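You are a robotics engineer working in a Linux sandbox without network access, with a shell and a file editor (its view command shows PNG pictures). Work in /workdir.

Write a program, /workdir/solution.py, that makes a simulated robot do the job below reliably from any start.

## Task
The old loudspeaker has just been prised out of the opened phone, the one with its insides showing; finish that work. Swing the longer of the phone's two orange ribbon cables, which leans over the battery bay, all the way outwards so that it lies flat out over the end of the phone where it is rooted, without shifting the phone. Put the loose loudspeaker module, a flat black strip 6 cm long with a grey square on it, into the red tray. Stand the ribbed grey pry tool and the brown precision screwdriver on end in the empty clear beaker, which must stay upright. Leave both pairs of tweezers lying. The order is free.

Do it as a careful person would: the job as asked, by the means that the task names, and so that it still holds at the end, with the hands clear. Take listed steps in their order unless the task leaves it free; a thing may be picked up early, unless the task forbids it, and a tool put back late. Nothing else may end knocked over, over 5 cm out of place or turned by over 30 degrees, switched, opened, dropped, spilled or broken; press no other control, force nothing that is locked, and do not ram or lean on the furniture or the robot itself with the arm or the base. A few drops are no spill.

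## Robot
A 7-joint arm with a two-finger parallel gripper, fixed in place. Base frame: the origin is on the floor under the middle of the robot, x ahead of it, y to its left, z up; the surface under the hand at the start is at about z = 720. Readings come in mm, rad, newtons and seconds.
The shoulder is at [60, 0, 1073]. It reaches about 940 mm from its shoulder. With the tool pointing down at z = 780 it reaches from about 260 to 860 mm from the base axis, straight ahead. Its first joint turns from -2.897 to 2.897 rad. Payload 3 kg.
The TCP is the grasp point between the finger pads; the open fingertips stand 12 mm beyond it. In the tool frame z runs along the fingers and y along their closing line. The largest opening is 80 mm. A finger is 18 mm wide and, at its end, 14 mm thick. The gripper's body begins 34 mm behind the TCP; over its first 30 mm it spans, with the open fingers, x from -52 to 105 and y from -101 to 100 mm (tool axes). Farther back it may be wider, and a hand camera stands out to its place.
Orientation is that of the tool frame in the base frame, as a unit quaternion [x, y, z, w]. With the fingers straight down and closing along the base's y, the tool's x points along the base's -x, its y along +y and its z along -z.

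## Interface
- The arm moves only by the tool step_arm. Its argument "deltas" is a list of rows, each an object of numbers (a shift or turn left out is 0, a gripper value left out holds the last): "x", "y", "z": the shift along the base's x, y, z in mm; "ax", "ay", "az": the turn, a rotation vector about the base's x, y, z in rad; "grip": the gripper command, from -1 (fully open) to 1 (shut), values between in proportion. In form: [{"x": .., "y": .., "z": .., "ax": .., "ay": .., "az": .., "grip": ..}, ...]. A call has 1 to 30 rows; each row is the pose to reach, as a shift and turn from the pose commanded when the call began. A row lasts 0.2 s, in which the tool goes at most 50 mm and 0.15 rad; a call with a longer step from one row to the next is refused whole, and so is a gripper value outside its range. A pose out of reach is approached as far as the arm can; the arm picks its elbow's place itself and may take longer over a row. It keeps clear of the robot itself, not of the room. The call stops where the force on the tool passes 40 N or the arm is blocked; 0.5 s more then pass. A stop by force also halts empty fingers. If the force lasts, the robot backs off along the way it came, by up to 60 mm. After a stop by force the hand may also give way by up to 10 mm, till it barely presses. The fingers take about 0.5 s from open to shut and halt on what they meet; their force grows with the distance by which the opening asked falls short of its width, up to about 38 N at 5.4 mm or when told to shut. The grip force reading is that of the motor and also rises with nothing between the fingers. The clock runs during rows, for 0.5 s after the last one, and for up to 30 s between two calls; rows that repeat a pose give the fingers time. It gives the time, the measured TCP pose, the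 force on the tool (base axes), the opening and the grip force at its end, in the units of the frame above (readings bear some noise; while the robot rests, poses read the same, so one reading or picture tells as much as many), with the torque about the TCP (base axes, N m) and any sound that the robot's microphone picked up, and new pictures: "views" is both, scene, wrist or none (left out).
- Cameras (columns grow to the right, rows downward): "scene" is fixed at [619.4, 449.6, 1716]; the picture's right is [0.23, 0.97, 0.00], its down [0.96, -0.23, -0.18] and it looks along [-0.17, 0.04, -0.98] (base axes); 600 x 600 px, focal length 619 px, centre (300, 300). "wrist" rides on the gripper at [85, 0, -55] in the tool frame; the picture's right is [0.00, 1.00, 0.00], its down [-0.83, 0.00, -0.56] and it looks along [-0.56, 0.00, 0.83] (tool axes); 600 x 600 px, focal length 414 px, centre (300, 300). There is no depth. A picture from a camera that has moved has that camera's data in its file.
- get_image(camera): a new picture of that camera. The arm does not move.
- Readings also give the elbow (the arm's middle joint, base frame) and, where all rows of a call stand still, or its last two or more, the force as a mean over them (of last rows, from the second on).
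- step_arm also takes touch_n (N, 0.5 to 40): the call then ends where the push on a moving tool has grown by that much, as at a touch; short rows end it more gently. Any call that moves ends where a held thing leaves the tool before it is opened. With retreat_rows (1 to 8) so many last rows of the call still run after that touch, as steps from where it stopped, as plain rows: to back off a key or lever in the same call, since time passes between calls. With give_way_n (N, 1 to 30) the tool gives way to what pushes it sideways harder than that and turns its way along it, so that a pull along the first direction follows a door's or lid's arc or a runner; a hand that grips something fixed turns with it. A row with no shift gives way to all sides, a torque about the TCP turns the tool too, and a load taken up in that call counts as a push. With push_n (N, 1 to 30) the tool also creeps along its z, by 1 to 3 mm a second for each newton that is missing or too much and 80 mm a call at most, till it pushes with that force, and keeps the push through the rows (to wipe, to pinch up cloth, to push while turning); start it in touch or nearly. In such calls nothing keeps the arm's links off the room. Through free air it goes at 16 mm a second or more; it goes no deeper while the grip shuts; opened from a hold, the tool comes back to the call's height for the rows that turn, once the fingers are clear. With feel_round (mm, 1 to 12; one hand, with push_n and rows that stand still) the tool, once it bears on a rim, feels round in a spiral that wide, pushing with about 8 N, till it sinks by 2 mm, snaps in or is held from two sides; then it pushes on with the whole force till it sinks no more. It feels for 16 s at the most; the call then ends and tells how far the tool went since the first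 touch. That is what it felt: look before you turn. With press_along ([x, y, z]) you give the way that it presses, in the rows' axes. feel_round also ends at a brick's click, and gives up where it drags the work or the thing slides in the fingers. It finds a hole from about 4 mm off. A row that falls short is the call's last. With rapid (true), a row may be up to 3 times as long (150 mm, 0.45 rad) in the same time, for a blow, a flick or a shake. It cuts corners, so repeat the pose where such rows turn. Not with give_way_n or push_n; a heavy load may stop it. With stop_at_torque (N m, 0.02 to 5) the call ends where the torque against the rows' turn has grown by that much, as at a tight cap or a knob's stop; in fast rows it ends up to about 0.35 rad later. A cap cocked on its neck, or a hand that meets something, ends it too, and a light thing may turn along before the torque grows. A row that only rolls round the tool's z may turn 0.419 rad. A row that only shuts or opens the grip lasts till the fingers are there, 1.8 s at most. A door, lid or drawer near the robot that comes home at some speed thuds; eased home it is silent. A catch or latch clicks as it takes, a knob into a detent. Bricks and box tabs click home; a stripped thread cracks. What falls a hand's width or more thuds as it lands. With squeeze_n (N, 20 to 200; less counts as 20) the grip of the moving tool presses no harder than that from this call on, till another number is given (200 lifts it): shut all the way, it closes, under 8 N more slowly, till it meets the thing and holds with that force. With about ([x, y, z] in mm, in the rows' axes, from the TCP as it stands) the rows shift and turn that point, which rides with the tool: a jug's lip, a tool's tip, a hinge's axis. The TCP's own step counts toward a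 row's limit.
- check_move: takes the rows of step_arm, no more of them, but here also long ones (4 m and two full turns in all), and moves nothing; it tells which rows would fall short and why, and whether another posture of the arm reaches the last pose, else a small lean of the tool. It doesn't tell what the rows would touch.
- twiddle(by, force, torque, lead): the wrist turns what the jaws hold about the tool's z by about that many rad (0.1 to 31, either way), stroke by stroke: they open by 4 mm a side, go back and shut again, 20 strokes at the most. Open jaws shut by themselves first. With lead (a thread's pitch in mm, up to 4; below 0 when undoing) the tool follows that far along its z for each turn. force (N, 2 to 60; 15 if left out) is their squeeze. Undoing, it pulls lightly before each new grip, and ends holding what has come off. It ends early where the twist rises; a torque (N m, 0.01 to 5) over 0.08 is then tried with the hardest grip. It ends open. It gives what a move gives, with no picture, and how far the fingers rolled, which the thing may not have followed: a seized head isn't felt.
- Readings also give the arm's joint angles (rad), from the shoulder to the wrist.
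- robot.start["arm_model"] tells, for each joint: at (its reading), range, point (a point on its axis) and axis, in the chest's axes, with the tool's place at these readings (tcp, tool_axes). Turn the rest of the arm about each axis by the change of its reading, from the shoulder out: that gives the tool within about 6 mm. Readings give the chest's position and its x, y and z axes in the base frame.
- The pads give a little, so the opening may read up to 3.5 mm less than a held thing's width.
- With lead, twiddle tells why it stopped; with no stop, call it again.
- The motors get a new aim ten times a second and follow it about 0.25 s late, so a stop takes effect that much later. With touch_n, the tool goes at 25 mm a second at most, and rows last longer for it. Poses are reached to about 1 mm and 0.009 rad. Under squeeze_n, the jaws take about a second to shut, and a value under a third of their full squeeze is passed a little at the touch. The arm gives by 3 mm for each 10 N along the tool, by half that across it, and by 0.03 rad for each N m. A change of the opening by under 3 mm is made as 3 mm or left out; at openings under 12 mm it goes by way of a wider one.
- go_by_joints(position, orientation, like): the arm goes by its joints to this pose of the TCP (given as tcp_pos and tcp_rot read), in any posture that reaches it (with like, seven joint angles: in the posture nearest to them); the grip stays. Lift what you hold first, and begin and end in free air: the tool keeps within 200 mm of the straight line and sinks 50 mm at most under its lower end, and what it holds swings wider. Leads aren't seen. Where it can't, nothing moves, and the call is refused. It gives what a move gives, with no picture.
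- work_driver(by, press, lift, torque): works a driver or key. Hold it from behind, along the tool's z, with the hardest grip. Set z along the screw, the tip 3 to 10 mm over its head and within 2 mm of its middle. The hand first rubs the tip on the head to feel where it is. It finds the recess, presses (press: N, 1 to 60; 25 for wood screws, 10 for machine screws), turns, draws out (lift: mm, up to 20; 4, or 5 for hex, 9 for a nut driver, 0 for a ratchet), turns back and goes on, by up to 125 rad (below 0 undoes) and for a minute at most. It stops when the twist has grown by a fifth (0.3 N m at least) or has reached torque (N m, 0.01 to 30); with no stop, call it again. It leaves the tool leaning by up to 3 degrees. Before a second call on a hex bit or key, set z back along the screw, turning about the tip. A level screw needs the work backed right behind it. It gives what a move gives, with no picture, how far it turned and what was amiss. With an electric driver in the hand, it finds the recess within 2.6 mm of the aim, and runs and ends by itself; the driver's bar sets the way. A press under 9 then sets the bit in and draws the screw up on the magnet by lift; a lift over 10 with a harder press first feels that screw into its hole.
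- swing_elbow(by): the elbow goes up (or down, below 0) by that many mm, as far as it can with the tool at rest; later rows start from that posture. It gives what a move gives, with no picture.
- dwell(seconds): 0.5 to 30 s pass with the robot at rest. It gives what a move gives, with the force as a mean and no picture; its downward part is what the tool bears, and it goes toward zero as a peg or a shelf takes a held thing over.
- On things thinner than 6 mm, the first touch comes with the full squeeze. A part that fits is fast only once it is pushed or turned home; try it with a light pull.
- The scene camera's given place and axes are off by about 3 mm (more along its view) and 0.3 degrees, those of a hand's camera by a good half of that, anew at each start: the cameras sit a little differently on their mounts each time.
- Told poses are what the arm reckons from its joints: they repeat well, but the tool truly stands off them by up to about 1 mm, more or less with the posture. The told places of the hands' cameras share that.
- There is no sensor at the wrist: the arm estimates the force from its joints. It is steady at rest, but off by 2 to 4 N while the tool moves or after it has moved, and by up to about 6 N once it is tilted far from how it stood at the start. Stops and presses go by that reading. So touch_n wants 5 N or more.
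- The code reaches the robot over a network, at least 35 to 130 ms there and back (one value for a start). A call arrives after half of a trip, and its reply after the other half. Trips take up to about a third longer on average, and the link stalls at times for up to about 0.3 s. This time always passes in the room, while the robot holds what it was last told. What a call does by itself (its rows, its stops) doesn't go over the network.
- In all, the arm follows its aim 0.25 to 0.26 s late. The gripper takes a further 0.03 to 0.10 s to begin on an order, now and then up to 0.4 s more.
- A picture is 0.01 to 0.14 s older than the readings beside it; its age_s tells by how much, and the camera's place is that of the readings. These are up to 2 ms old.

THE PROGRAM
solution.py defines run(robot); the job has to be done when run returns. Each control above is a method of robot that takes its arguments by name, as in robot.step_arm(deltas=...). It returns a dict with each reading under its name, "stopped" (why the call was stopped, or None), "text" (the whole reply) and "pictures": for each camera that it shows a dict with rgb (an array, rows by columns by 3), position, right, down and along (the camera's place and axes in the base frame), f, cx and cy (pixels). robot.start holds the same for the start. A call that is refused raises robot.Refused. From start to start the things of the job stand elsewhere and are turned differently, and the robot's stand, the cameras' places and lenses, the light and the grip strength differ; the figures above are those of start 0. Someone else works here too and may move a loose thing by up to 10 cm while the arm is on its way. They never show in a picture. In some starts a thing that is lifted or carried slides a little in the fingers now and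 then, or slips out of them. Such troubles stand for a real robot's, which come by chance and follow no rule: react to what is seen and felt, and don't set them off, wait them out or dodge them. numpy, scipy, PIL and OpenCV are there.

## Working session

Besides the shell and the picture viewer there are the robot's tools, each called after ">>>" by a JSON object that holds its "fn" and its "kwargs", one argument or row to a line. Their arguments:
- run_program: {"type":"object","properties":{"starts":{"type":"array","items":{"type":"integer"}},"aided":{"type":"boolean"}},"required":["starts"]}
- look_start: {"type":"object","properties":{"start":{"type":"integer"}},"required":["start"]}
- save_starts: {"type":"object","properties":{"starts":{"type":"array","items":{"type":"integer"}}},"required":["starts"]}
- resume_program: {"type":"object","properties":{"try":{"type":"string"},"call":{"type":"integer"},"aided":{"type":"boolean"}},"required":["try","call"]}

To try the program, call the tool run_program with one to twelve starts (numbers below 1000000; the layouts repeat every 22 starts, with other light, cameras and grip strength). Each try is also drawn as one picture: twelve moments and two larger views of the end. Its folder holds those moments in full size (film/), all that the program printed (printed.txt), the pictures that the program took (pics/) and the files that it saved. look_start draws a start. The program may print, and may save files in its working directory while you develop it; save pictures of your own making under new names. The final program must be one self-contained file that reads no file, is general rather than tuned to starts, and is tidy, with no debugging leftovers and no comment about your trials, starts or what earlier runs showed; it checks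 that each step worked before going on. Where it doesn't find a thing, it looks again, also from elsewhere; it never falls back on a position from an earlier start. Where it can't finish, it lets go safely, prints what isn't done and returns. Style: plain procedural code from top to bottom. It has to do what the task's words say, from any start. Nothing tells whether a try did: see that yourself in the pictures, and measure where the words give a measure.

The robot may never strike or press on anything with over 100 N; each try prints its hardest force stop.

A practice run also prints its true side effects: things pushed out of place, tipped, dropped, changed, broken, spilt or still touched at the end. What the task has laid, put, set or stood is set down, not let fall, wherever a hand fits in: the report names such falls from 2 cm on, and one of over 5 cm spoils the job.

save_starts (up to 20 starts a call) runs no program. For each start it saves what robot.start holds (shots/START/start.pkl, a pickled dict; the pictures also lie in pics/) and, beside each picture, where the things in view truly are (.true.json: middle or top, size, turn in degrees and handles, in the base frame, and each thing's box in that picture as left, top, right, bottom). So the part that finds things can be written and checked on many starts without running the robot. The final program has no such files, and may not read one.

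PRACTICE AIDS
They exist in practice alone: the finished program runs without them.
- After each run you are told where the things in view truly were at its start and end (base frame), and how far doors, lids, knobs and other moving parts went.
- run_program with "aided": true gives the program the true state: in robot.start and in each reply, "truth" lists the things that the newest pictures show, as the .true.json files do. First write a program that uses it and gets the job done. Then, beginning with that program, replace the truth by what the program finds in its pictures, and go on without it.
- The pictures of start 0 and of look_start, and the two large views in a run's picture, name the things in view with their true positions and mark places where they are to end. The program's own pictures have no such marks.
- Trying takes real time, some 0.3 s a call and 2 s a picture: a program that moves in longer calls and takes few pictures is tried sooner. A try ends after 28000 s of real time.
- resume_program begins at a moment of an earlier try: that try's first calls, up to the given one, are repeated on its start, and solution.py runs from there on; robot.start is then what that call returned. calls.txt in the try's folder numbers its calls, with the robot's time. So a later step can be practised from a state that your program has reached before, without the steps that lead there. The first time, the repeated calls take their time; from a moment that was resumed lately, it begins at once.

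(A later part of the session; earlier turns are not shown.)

```bash
cd /workdir; wc -l dev/*.py; cat dev/a_head.py dev/b_arm.py
```

```text
   58 dev/a_head.py
  280 dev/b_arm.py
  348 dev/c_see.py
  149 dev/d_find.py
  249 dev/e_plan.py
  224 dev/f_steps.py
   29 dev/x_drop.py
   78 dev/y_debug.py
   17 dev/z_collect.py
   11 dev/z_drag.py
   17 dev/z_fall.py
   34 dev/z_probe.py
   15 dev/z_resume.py
 1509 total
"""Finishes the phone job: ribbon cable out flat, loudspeaker into the tray, two tools into the beaker.

Lengths are in mm and angles in rad, in the robot's base frame unless a comment says otherwise.
"""
from itertools import product
from types import SimpleNamespace

import cv2
import numpy as np
from scipy import fft, ndimage, optimize
from scipy.spatial.transform import Rotation

UP = np.array([0.0, 0.0, 1.0])
ALL_ROUND = np.arange(24) * np.pi / 12
TABLE = 720.0
CEILING = TABLE + 175.0                           # the things around the work stay under this
CAMERA_AT = np.array([85.0, 0.0, -55.0])          # hand camera, tool frame
CAMERA_ALONG = np.array([-0.563, 0.0, 0.826])
PAD_FACE = (9.0, 9.2, -5.9)                       # the side of a pad that this camera sees: its back, tip and root

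BEAKER_RADIUS, BEAKER_FOOT, BEAKER_HEIGHT, BEAKER_FLOOR = 39.5, 36.0, 115.0, 4.0
TRAY_HEIGHT, TRAY_FLOOR = 50.0, 3.0
BULKY_HEIGHT = 60.0

# Colours are log brightness, redness and blueness, each relative to the table's wood.
BLACK, GREY, STEEL = (-0.95, -0.11, 0.39), (-0.15, -0.1, 0.35), (-0.12, -0.16, 0.42)
GREEN, COPPER, RED = (-1.0, -0.3, 0.33), (-0.65, 0.23, 0.1), (-0.95, 0.75, 0.33)
BRONZE, BRASS, DULL_BROWN = (-0.42, 0.01, 0.11), (-0.75, 0.04, -0.03), (-0.62, -0.03, 0.22)
EMPHASIS = np.array([1.0, 2.0, 2.0])
TINT = np.array([0.0, 0.03, -0.09])               # of what is seen through the beaker's wall

# Each thing as seen from above: the height of its outline over the table, the map scale for a search,
# the least match that counts, and its patches (from and to along it, from and to across it, colour).
PHONE = SimpleNamespace(name="opened phone", height=5.0, scale=3.0, least=0.45, patches=[
    (-75, 75, -36.5, 36.5, BLACK), (-37, 48, -33, 35, GREY), (-21, 36, 9, 14, BLACK), (10, 47, -28, -20, COPPER),
    (-61, -42, -6, 22, GREY), (-61, -54, -31, -9, GREY), (53, 68, -25, -7, GREY), (50, 72, 0, 22, GREEN)])
TRAY = SimpleNamespace(name="red tray", height=TRAY_HEIGHT, scale=4.0, least=0.75, patches=[
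    (-120, 120, -95, 95, RED)])
SPEAKER = SimpleNamespace(name="loudspeaker", height=3.0, scale=2.0, least=0.6, patches=[
    (-29.5, 0, -10.5, 10.5, BLACK), (0, 21, -10.5, 10.5, BLACK), (21, 29.5, -8, 6, BLACK), (-24, -6, -8.5, 6.5, GREY)])
DRIVER = SimpleNamespace(name="screwdriver", height=6.5, scale=2.0, least=0.3, patches=[
    (-54, -13, -5, 5, BRONZE), (-13, 10, -6.2, 6.2, BRONZE), (10, 30, -6.2, 6.2, BRONZE), (30, 38, -4, 4, BRONZE),
    (38, 58.5, -0.9, 0.9, BRONZE), (-58.5, -52, -7.5, 7.5, BRASS), (-50, -43, -5, 5, (-1.1, -0.09, 0.33))])
PRY = SimpleNamespace(name="pry tool", height=4.5, scale=2.0, least=0.35, patches=[
    (-80, -63, -4.5, 4.5, DULL_BROWN), (-63, -28, -4.5, 4.5, STEEL), (-28, 6, -4.5, 4.5, STEEL),
    (6, 40, -4.5, 4.5, STEEL), (40, 58, -3.8, 3.8, DULL_BROWN), (58, 78, -2, 2, (-0.25, -0.05, 0.27))])
BEAKER = SimpleNamespace(name="beaker", least=0.5)
TOOLS = (DRIVER, PRY)

# How each loose thing is held: the height of its middle, and the places along it with the width there.
# The tools can be stood up only from a place behind the last figure.
SPEAKER.middle, SPEAKER.width, SPEAKER.holds = 1.5, 21.0, (0, -7, 7, -14, 14, -20, -24)
DRIVER.middle, DRIVER.width, DRIVER.holds, DRIVER.top = 7.0, 10.0, (-39, -35, -30, -24, -10, 5, 18), -34
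PRY.middle, PRY.width, PRY.holds, PRY.top = 4.5, 9.0, (-54, -46, -34, -24, -14, -5, 3, 10, 20), -45

HINGE = np.array([49.1, 26.7, 7.0])               # root of the long cable: along and across the phone, and up
BENCH = 480.0                                     # half the side of the square that the scene camera is searched in
NOTHING = SimpleNamespace(corner=np.zeros(2), scale=1.0, field=np.full((1, 1), 999.0))      # an empty chart


# ---------------------------------------------------------------- geometry and the arm

def check(condition, trouble):
    if not condition:
        raise RuntimeError(trouble)


def doubt(job, condition, place, trouble):
    """A check by a sign that may be faint or hidden; it yields once the thing has been found there again."""
    earlier = job.doubted.setdefault(trouble, [])
    if not condition and all(np.linalg.norm(place - other) > 6 for other in earlier):
        earlier.append(place)
        raise RuntimeError(trouble)


def turn(vector):
    return Rotation.from_rotvec(vector).as_matrix()


def turn_between(start, end):
    return Rotation.from_matrix(end @ np.swapaxes(start, -1, -2)).as_rotvec()


def level(angle):
    return np.array([np.cos(angle), np.sin(angle), 0.0])


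def bearing(vector):
    return np.arctan2(vector[1], vector[0])


def hand_axes(heading, lean=0.0, roll=0.0):
    """Tool axes with the camera looking towards heading; lean swings the fingers that way, roll to the left."""
    ahead = level(heading)
    left = np.cross(UP, ahead)
    return turn(ahead * roll) @ turn(-left * lean) @ np.column_stack([-ahead, left, -UP])


def forward(job, joints):
    """For rows of joint angles: the TCP, the tool axes, and each joint's point and axis."""
    model = job.model
    rotation = np.tile(np.eye(3), (len(joints), 1, 1))
    shift = np.tile(job.chest, (len(joints), 1))
    points, axes = [], []
    for j in range(7):
        points.append(rotation @ model["point"][j] + shift)
        axes.append(rotation @ model["axis"][j])
        step = turn(axes[j] * (joints[:, j:j + 1] - model["at"][j]))
        rotation = step @ rotation
        shift = np.einsum("nij,nj->ni", step, shift - points[j]) + points[j]
    return (rotation @ model["tcp"] + shift, rotation @ model["tool_axes"].T,
            np.stack(points, 1), np.stack(axes, 1))


def postures(job, places, frames):
    """Elbow-up joint angles for rows of poses, and which poses they reach with room to spare."""
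    low, high = job.model["range"][:, 0] + 0.12, job.model["range"][:, 1] - 0.12
    low[3] = 0.56
    wrists = places - 207 * frames[:, :, 2] - job.shoulder
    swing = np.arctan2(wrists[:, 1], wrists[:, 0])
    roll = swing - np.arctan2(-frames[:, 0, 1], frames[:, 1, 1])
    middle = (low[6] + high[6]) / 2
    joints = np.tile([0.0, 0.7, 0.0, 1.5, 0.0, 1.0, 0.0], (len(places), 1))
    joints[:, 0], joints[:, 6] = swing, (roll - middle + np.pi) % (2 * np.pi) - np.pi + middle
    freedom = np.tile([1.0, 1.0, 0.2, 1.0, 1.0, 1.0, 1.0], (len(places), 1))
    weight = freedom
    for _ in range(40):
        tcp, tool, points, axes = forward(job, joints)
        error = np.hstack([(places - tcp) / 300, turn_between(tool, frames)])
        jacobian = np.concatenate([np.cross(axes, tcp[:, None] - points) / 300, axes], 2) * weight[:, :, None]
        normal = np.swapaxes(jacobian, 1, 2) @ jacobian + 0.002 * np.eye(6)
        step = weight * (jacobian @ np.linalg.solve(normal, error[:, :, None]))[:, :, 0]
        wanted = joints + step / np.maximum(1, np.abs(step).max(1, keepdims=True) / 0.3)
        joints = np.clip(wanted, low, high)
        weight = np.where(joints == wanted, freedom, 0.05)
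    return joints, np.abs(error).max(1) < 0.003


def note(job, reply):
    job.reply = reply
    job.place = np.array(reply["tcp_pos"], float)
    job.frame = Rotation.from_quat(reply["tcp_rot"]).as_matrix()
    job.joints = np.array(reply["joint angles"], float)
    job.opening = reply["opening"]


def rows_for(job, poses, opening=None):
    rows = []
    for place, frame in poses:
        values = [*(place - job.place), *turn_between(job.frame, frame)]
        rows.append(dict(zip(("x", "y", "z", "ax", "ay", "az"), map(float, values))))
        if opening is not None:
            rows[-1]["grip"] = float(1 - opening / 40)
    return rows


def follow(job, poses, opening=None, **options):
    """Runs the tool through closely spaced poses; False if it was stopped on the way."""
    for first in range(0, len(poses), 30):
        note(job, job.robot.step_arm(deltas=rows_for(job, poses[first:first + 30], opening), **options))
        check(job.opening > job.width - 4, "it slipped out of the fingers")
        if job.reply["stopped"]:
            return False
    return True


def grip(job, opening):
    note(job, job.robot.step_arm(deltas=[{"grip": float(1 - opening / 40)}] * 2))


def path(stations, pace):
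    """Poses along straight lines through the stations, the first left out, at most pace apart."""
    poses = []
    for start, end in zip(stations, stations[1:]):
        shift, twist = end[0] - start[0], turn_between(start[1], end[1])
        count = int(max(1, np.ceil(np.linalg.norm(shift) / pace), np.ceil(np.linalg.norm(twist) / 0.11)))
        poses += [(start[0] + shift * k / count, turn(twist * k / count) @ start[1]) for k in range(1, count + 1)]
    return poses


def is_at(job, place, frame):
    return np.linalg.norm(job.place - place) < 3 and np.linalg.norm(turn_between(job.frame, frame)) < 0.04


def move(job, place, frame=None, pace=30.0, **options):
    """Goes straight to a pose; True if it got there."""
    frame = job.frame if frame is None else frame
    return follow(job, path([(job.place, job.frame), (place, frame)], pace), **options) and is_at(job, place, frame)


def raised(job, place, frame):
    """The place, lifted till the hand and what it holds are over the ceiling."""
    points = place + np.vstack([hand_shape(job.opening), WRIST, job.load]) @ frame.T
    return place + UP * max(0.0, CEILING - points[:, 2].min())


def skimming(job, places, frames, thinning=1):
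    """The places, each at the least height at which the hand and its load clear what stands on the table.

    Someone may have moved the beaker, so it gets a wide berth, except by parts that are drawing away from it.
    """
    own = np.vstack([hand_shape(job.opening), WRIST, job.load])[::thinning]
    now = job.place + own @ job.frame.T - job.beaker.place
    berth = np.where(now[:, 2] < BEAKER_HEIGHT, np.linalg.norm(now[:, :2], axis=1) - BEAKER_RADIUS - 2, 99).clip(1, 70)
    points = places[..., None, :] + own @ np.swapaxes(frames, -1, -2)
    beaker = np.linalg.norm((points - job.beaker.place)[..., :2], axis=-1) < BEAKER_RADIUS + berth
    bulky = distance_on(job.bulky, points) < 20
    unproven = np.linalg.norm((points - job.origin[0])[..., :2], axis=-1) > 170
    rim = np.abs(outside(TRAY, job.tray, points) - 8) < 24
    skyline = np.select([beaker & bool(job.stood) | bulky & unproven, beaker, bulky, rim & (own[:, 2] < -33), rim],
                        [CEILING - TABLE, BEAKER_HEIGHT + 20, 88, TRAY_HEIGHT + 12, TRAY_HEIGHT + 5], 30)
    return places + UP * (TABLE + skyline - points[..., 2]).max(-1)[..., None]


def dogleg(job, place, goal, corner, early, shares):
    """Places and frames on a way with its corner at share one half, by when a part of the hand's turn is done."""
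    frames = forward(job, job.joints + np.outer(np.interp(shares, (0, 0.5, 1), (0, early, 1)), goal - job.joints))[1]
    first, second = np.minimum(2 * shares, 1)[:, None], np.maximum(2 * shares - 1, 0)[:, None]
    return job.place + first * (corner - job.place) + second * (place - corner), frames


def carrying_route(job, place, frame, goal):
    """Poses of the way on which a fall of the held thing would do least harm: short, low and over bare wood."""
    clutter = blur(is_clutter(job.scene.layers), 12)
    corners = grid((job.place + place) / 2, 250, 50.0).reshape(-1, 1, 3)
    options = []
    for early in (0, 0.5, 1):
        places, frames = dogleg(job, place, goal, corners, early, np.linspace(0, 1, 25))
        places = skimming(job, places, frames, thinning=11)
        middles = places + frames @ job.load.mean(0)
        heights = middles[..., 2:] - TABLE
        harm = 1 + (heights[..., 0] / 40) ** 2 + 6 * sample(job.scene, middles - heights * UP, clutter)
        turns = np.linalg.norm(turn_between(frames[:-1], frames[1:]), axis=1) / 0.11
        rows = np.maximum(np.linalg.norm(np.diff(places, axis=1), axis=2) / 24, turns)
        costs = (rows * np.maximum(harm[:, 1:], harm[:, :-1])).sum(1)
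        for k in costs.argsort()[:8]:
            joints, reached = postures(job, places[k], frames)
            trouble = 50 * (~reached).sum() + 3 * strain(job, joints).sum() + 99 * np.any(np.diff(joints, axis=0) ** 2 > 4)
            counts = np.ceil(np.maximum(np.linalg.norm(np.diff(places[k, ::12, :2], axis=0), axis=1) / 24,
                                        turns.reshape(2, -1).sum(1)) + 0.01).cumsum()
            options.append((costs[k] + trouble, corners[k], early,
                            np.interp(np.arange(counts[1] + 1), (0, *counts), (0, 0.5, 1))))
    places, frames = dogleg(job, place, goal, *min(options, key=lambda option: option[0])[1:])
    frames[0], frames[-1] = job.frame, frame
    places[:, 2] = ndimage.maximum_filter1d(skimming(job, places, frames)[:, 2], 3)
    places[-1, 2] = max(places[-1, 2], place[2])
    return list(zip(places, frames))


def route(job, place, frame):
    """Poses from above the hand to above a pose, and the joint angles at the end."""
    goal = postures(job, (place if job.width else raised(job, place, frame))[None], frame[None])[0][0]
    if job.width:
        return carrying_route(job, place, frame, goal), goal
    count = int(np.abs(goal - job.joints).max() / 0.2) + 2
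    between = list(zip(*forward(job, np.linspace(job.joints, goal, count))[:2]))[1:-1]
    return [(raised(job, *pose), pose[1]) for pose in [(job.place, job.frame), *between, (place, frame)]], goal


def sidestep(job, place):
    """Where joints at their ends keep the hand from rising to a place, it rises further out or in, and turned."""
    check(not job.reply["stopped"], "the hand is caught")
    outward = level(bearing(place - job.shoulder))
    for shift, spin in product((60, -60, 120, 180), (0, 0.7, -0.7)):
        way = path([(job.place, job.frame), (place + shift * outward, turn(UP * spin) @ job.frame)], 30.0)
        if "every row is in reach" in job.robot.check_move(deltas=rows_for(job, way))["text"]:
            follow(job, way)
            if job.place[2] > place[2] - 20:
                return
    raise RuntimeError("the hand could not rise")


def travel(job, place, frame, opening=None):
    """Goes up, over the bench and gently down to a pose."""
    way, goal = route(job, place, frame)
    if way[0][0][2] > job.place[2] + 2:
        move(job, *way[0])
        if job.place[2] < way[0][0][2] - 20:
            sidestep(job, way[0][0])
            way, goal = route(job, place, frame)
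    follow(job, path([(job.place, job.frame), *way[1:]], 38.0), opening)
    if not is_at(job, *way[-1]) or (not job.width and np.abs(job.joints - goal).max() > 0.7):
        move(job, raised(job, job.place, job.frame) + 35 * UP)
        note(job, job.robot.go_by_joints(position=(raised(job, place, frame) + 35 * UP).tolist(), like=goal.tolist(),
                                         orientation=Rotation.from_matrix(frame).as_quat().tolist()))
        move(job, *way[-1])
    if not is_at(job, place, frame):
        check(move(job, place, frame, pace=5.0, touch_n=12), "the hand did not get to its place")


def lower(job, place, beyond):
    """Lowers the hand gently to a place and a little beyond; how far over the place it came to rest."""
    if move(job, place + 7 * UP, pace=5.0, touch_n=9):
        move(job, place - beyond * UP, pace=1.0, touch_n=5)
    return job.place[2] - place[2]


def block(x, y, z, spacing):
    """Points on the faces of a box."""
    ticks = [np.linspace(a, b, int(np.ceil(abs(b - a) / spacing)) + 1) for a, b in (x, y, z)]
    grid = np.stack(np.meshgrid(*ticks, indexing="ij"), -1)
    inside = np.zeros(grid.shape[:3], bool)
    inside[1:-1, 1:-1, 1:-1] = True
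    return grid[~inside]


HAND_BODY = np.vstack([
    block((-23, 23), (-103, 103), (-52, -34), 6), block((-31, 31), (-103, 103), (-110, -66), 15),
    block((-53, -32), (-17, 17), (-84, -47), 7), block((74, 104), (-14, 14), (-84, -55), 8),
    block((30, 74), (-6, 6), (-98, -76), 12), block((-70, 45), (-85, 50), (-160, -114), 25)])
WRIST = block((-105, 105), (-105, 105), (-207, -207), 53)
PAD = block((-9, 9), (0, 0), (-8, 12), 1.0)
FINGER = np.vstack([block((-9, 9), (0, 14), (-8, 12), 4.7), block((-10, 10), (8, 20), (-17, -12), 5),
                    block((-10.5, 10.5), (12, 26), (-33, -22), 5.5)])


def hand_shape(opening):
    finger = FINGER + [0, opening / 2, 0]
    return np.vstack([finger, finger * [1, -1, 1], HAND_BODY])


def look_from(job, target, height, facing):
    """A hand pose from which the camera sees the target from above, or slantwise if it is to face a given way."""
    outward = bearing(target - job.shoulder)
    places, frames, costs = [], [], []
    for heading, lean, slant, spread in product(outward + np.arange(-1.8, 3.3, 0.3), (-0.3, 0, 0.3),
                                                (0.1, 0.3, 0.5, 0.7), (0, 0.3)):
        frame = turn(np.cross(level(outward), UP) * spread) @ hand_axes(heading, lean)
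        sight = (level(heading) * np.sin(slant) - UP * np.cos(slant)) @ frame
        aside = np.linalg.norm(sight - CAMERA_ALONG)
        if aside < 0.36 and sight @ np.cross(CAMERA_ALONG, [0, 1, 0]) < 0.05:
            places.append(raised(job, target - frame @ (sight * height / np.cos(slant) + CAMERA_AT), frame))
            frames.append(frame)
            fault = slant if facing is None else 3 * (0.7 - slant + np.linalg.norm(level(heading) - level(facing)))
            costs.append(fault + aside + 0.3 * spread)
    joints, reached = postures(job, np.array(places), np.array(frames))
    costs = np.array(costs) + 0.12 * np.abs(joints - job.joints).max(1) + 9 * ~reached
    return (places[costs.argmin()], frames[costs.argmin()]) if reached.any() else None
```

```bash
cd /workdir; cat dev/f_steps.py
```

```text
# ---------------------------------------------------------------- the steps

def confirm(job, shape, thing):
    """The thing as the hand camera sees it from close by, which must be where it was."""
    job.view = take(job, "wrist")
    seen = refine(job.view, shape, thing)
    if shape in TOOLS:
        seen = trace(job.view, shape, seen)
    shows = (seen.score > 0.6 * shape.least and np.linalg.norm(seen.place - thing.place) < 7
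             and abs(seen.heading - thing.heading) < 0.08)
    doubt(job, shows, thing.place, f"the {shape.name} does not show where it was")
    return seen if shows else thing


def swing_cable(job, shape):
    job.phone = locate(job, shape, job.phone.place)
    job.flat = chart_flat(job, shape, job.phone)
    poses = choose_sweep(job, job.phone)
    travel(job, poses[0][0] + 60 * UP, poses[0][1], opening=0.0)
    confirm(job, shape, job.phone)
    check(move(job, *poses[0], pace=8.0), "the fingers did not get to the cable")
    way = path(poses, 8.0)
    check(follow(job, way[:-4]), "the fingers were stopped on their way round")
    follow(job, path(way[-5:], 1.5), touch_n=6)
    move(job, job.place + 40 * UP, pace=10.0)


def cable_angle(job, shape):
    """The angle in degrees by which the long cable stands up from lying flat outwards.

    It is judged from the side, and from other sides if glare hides its colour.
    """
    angles, radii = np.meshgrid(np.arange(-14, 171, 1.0), np.arange(30, 86, 2.0), indexing="ij")
    for aside in (-1.57, 1.57, -2.2, 0.95):
        if look(job, cable_point(job.phone, 0.0, 30.0), 230, facing=job.phone.heading + aside):
            phone = search(job.view, shape, job.phone.place, 130)[0]
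            layers = sample(job.view, cable_point(phone, np.radians(angles), radii))
            orange = ((layers[..., 1] > 0.2) & (layers[..., 2] < 0.05)).mean(1)
            if phone.score > 0.4 * shape.least and orange.max() > 0.6:
                job.phone = phone
                return angles[orange > orange.max() - 0.1, 0].mean()
    raise RuntimeError("the cable does not show stretched out")


def check_cable(job, shape):
    check(cable_angle(job, shape) < 7, "the cable does not lie flat")


def pick_up(job, shape, thing, grasp):
    """Takes the thing and lifts it a little; returns it and the grasp as they were just before."""
    travel(job, grasp.poses[0][0] + 60 * UP, grasp.poses[0][1], grasp.opening)
    seen = confirm(job, shape, thing)
    grasp.poses = [carried(pose, thing, seen) for pose in grasp.poses]
    place, frame = grasp.poses[0]
    move(job, place + 60 * UP, frame)
    check(lower(job, place, 4.0) < min(2.5 + 4 * job.attempt, 13), "the fingers met something above the table")
    grip(job, 0.0)
    check(abs(job.opening - grasp.width + 1.0) < 4.5 and not job.reply["stopped"],
          f"the fingers did not close on the {shape.name}")
    if shape in TOOLS:                            # it may have been slid along between the open fingers
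        view = take(job, "wrist")
        doubt(job, soundness(view, shape, trace(view, shape, seen)) > 0.3, seen.place, f"the {shape.name} has shifted")
    u0, u1, v0, v1 = outline(shape)
    body = block((u0, u1), (v0, v1), (0, 2 * shape.middle), 8) @ turn(UP * seen.heading).T
    job.load, job.width = (seen.place + body - job.place) @ job.frame, job.opening
    job.origin = grasp.poses[0] = job.place, job.frame
    for place, frame in grasp.poses[1:]:
        check(move(job, place, frame, pace=4.0), f"the {shape.name} is caught")
        job.origin = job.place, job.frame
    move(job, job.place + 25 * UP, pace=6.0)
    return seen


def let_go(job, opening):
    """Opens the fingers and lifts the hand straight off."""
    job.load, job.width = np.zeros((0, 3)), 0.0
    grip(job, opening)
    move(job, job.place + 30 * UP, pace=6.0)


def lay_down(job, place, frame):
    travel(job, place + 30 * UP, frame)
    check(lower(job, place, 8.0) < 8, "something is in the way where it was to be laid")
    move(job, job.place + 1.2 * UP)
    let_go(job, job.width + 13)


def drag(job, shape, thing):
    """Draws a thing out of a corner where the hand can't grasp it; returns where it should lie now."""
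    plan = choose_drag(job, shape, thing)
    place, frame = plan.poses[0]
    travel(job, place + 55 * UP, frame, plan.opening)
    confirm(job, shape, thing)
    check(lower(job, place, 4.0) < 4, f"the fingers met something above the {shape.name}")
    move(job, job.place + plan.poses[-1][0] - place, pace=5.0, push_n=5, press_along=[0, 0, -1])
    move(job, job.place + 30 * UP, pace=6.0)
    return plan.place


def fetch(job, shape):
    """Gets the thing into a final grasp, by way of a free spot on the table if it lies awkwardly."""
    for detour in (3.0, 7.0, 9.0):
        thing = locate(job, shape, job.hints.pop(shape.name, None))
        job.flat = chart_flat(job, shape, thing)
        options = grasps(job, shape, thing)
        for option in options:
            option.cost += 0 if option.final else detour
        try:
            grasp = cheapest(job, options)
        except RuntimeError:
            job.hints[shape.name] = drag(job, shape, thing)
            continue
        thing = pick_up(job, shape, thing, grasp)
        if grasp.final:
            return thing, grasp
        spot = choose_free_spot(job, shape, thing, grasp)
        lay_down(job, *spot.poses[0])
        job.hints[shape.name] = spot.place
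    raise RuntimeError(f"no good hold on the {shape.name}")


def stow_speaker(job, shape):
    job.tray = locate(job, TRAY, job.tray.place)
    job.set_down = False
    thing, grasp = fetch(job, shape)
    job.flat = NOTHING
    lay_down(job, *choose_spot_in_tray(job, thing, grasp).poses[0])
    job.set_down = True


def check_speaker(job, shape):
    check(job.set_down, f"the {shape.name} has not been set down")
    job.tray = locate(job, TRAY, job.tray.place)
    seen = search(job.view, shape, job.tray.place, 110)[0]
    check(seen.score > shape.least and outside(TRAY, job.tray, seen.place) < -10,
          f"the {shape.name} is not in the tray")


def stand_tool(job, shape):
    thing, grasp = fetch(job, shape)
    place, frame = grasp.poses[0]
    down = level(thing.heading) @ frame
    foot = (thing.place + shape.middle * UP - place) @ frame + outline(shape)[1] * down
    job.flat = NOTHING
    spot = choose_spot_in_beaker(job, foot, down)
    place, frame = spot.poses[0]
    travel(job, place + 45 * UP, frame)
    walls = walls_show(take(job, "wrist"), job.beaker)
    doubt(job, walls > 0.3, job.beaker.place, "the beaker does not show around the tool")
    check(lower(job, place, 0.0 if spot.drop else 6.0) < 12, f"the {shape.name} does not go down into the beaker")
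    let_go(job, spot.opening)


def check_tool(job, shape):
    """Looks into the beaker, from above and if need be from three sides."""
    job.stood.pop(shape.name, None)
    job.beaker = locate(job, BEAKER, job.beaker.place)
    for facing in (None, np.pi, np.pi / 2, 0.0):
        if facing is None or look(job, job.beaker.place + 50 * UP, 220, facing=facing):
            seen = standing(job.view, shape, job.beaker)
            if seen.score > (0.45 if facing is None else 0.55):
                job.stood[shape.name] = seen.axis - job.beaker.place
                return
    raise RuntimeError(f"the {shape.name} does not stand in the beaker")


def put_back(job):
    lay_down(job, *job.origin)


def free_hand(job):
    """Sets down what is still held right where the hand is, and opens the fingers."""
    if job.width:
        job.width = 0.0
        lower(job, np.array([*job.place[:2], TABLE + 12]), 0.0)
    let_go(job, min(max(job.opening + 6, 22.0), 80.0))


def succeeds(job, action, *arguments):
    """Runs an action, and tells its trouble if there is any."""
    try:
        action(job, *arguments)
    except Exception as trouble:
        print(f"{action.__name__}: {trouble}")
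        return False
    return True


def accomplish(job, shape, step, verify):
    """Tries a step until its result is seen to hold."""
    for job.attempt in range(6):
        if succeeds(job, survey) and not succeeds(job, step, shape):
            if job.opening < job.width - 4:
                job.width = 0.0
            if not (job.width and succeeds(job, put_back)):
                succeeds(job, free_hand)
        if job.phone and succeeds(job, verify, shape):
            return True
    return False


def run(robot):
    model = {key: np.array(value, float) for key, value in robot.start["arm_model"].items()}
    chest = np.array(robot.start["chest position"], float)
    camera = robot.start["pictures"]["scene"]
    eye, sight = np.array(camera["position"], float), np.array(camera["along"], float)
    job = SimpleNamespace(robot=robot, model=model, chest=chest, shoulder=chest + model["point"][1], eye=eye,
                          middle=eye + sight * (TABLE - eye[2]) / sight[2], scene_shift=np.zeros(3),
                          camera_at=CAMERA_AT, beaker=None, phone=None, load=np.zeros((0, 3)), width=0.0,
                          hints={}, stood={}, tried=np.zeros((0, 3)), doubted={}, set_down=False)
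    note(job, robot.start)
    job.camera_at = camera_place(job, robot.start["pictures"]["wrist"])
    steps = (("lay the ribbon cable out flat", PHONE, swing_cable, check_cable),
             ("put the loudspeaker into the tray", SPEAKER, stow_speaker, check_speaker),
             ("stand the screwdriver in the beaker", DRIVER, stand_tool, check_tool),
             ("stand the pry tool in the beaker", PRY, stand_tool, check_tool))
    for _, shape, step, verify in steps:
        accomplish(job, shape, step, verify)
    undone = [title for title, shape, step, verify in steps
              if not (job.phone and succeeds(job, verify, shape) or accomplish(job, shape, step, verify))]
    succeeds(job, move, raised(job, job.place, job.frame))
    print("Not done: " + "; ".join(undone) if undone else "All done.")
```

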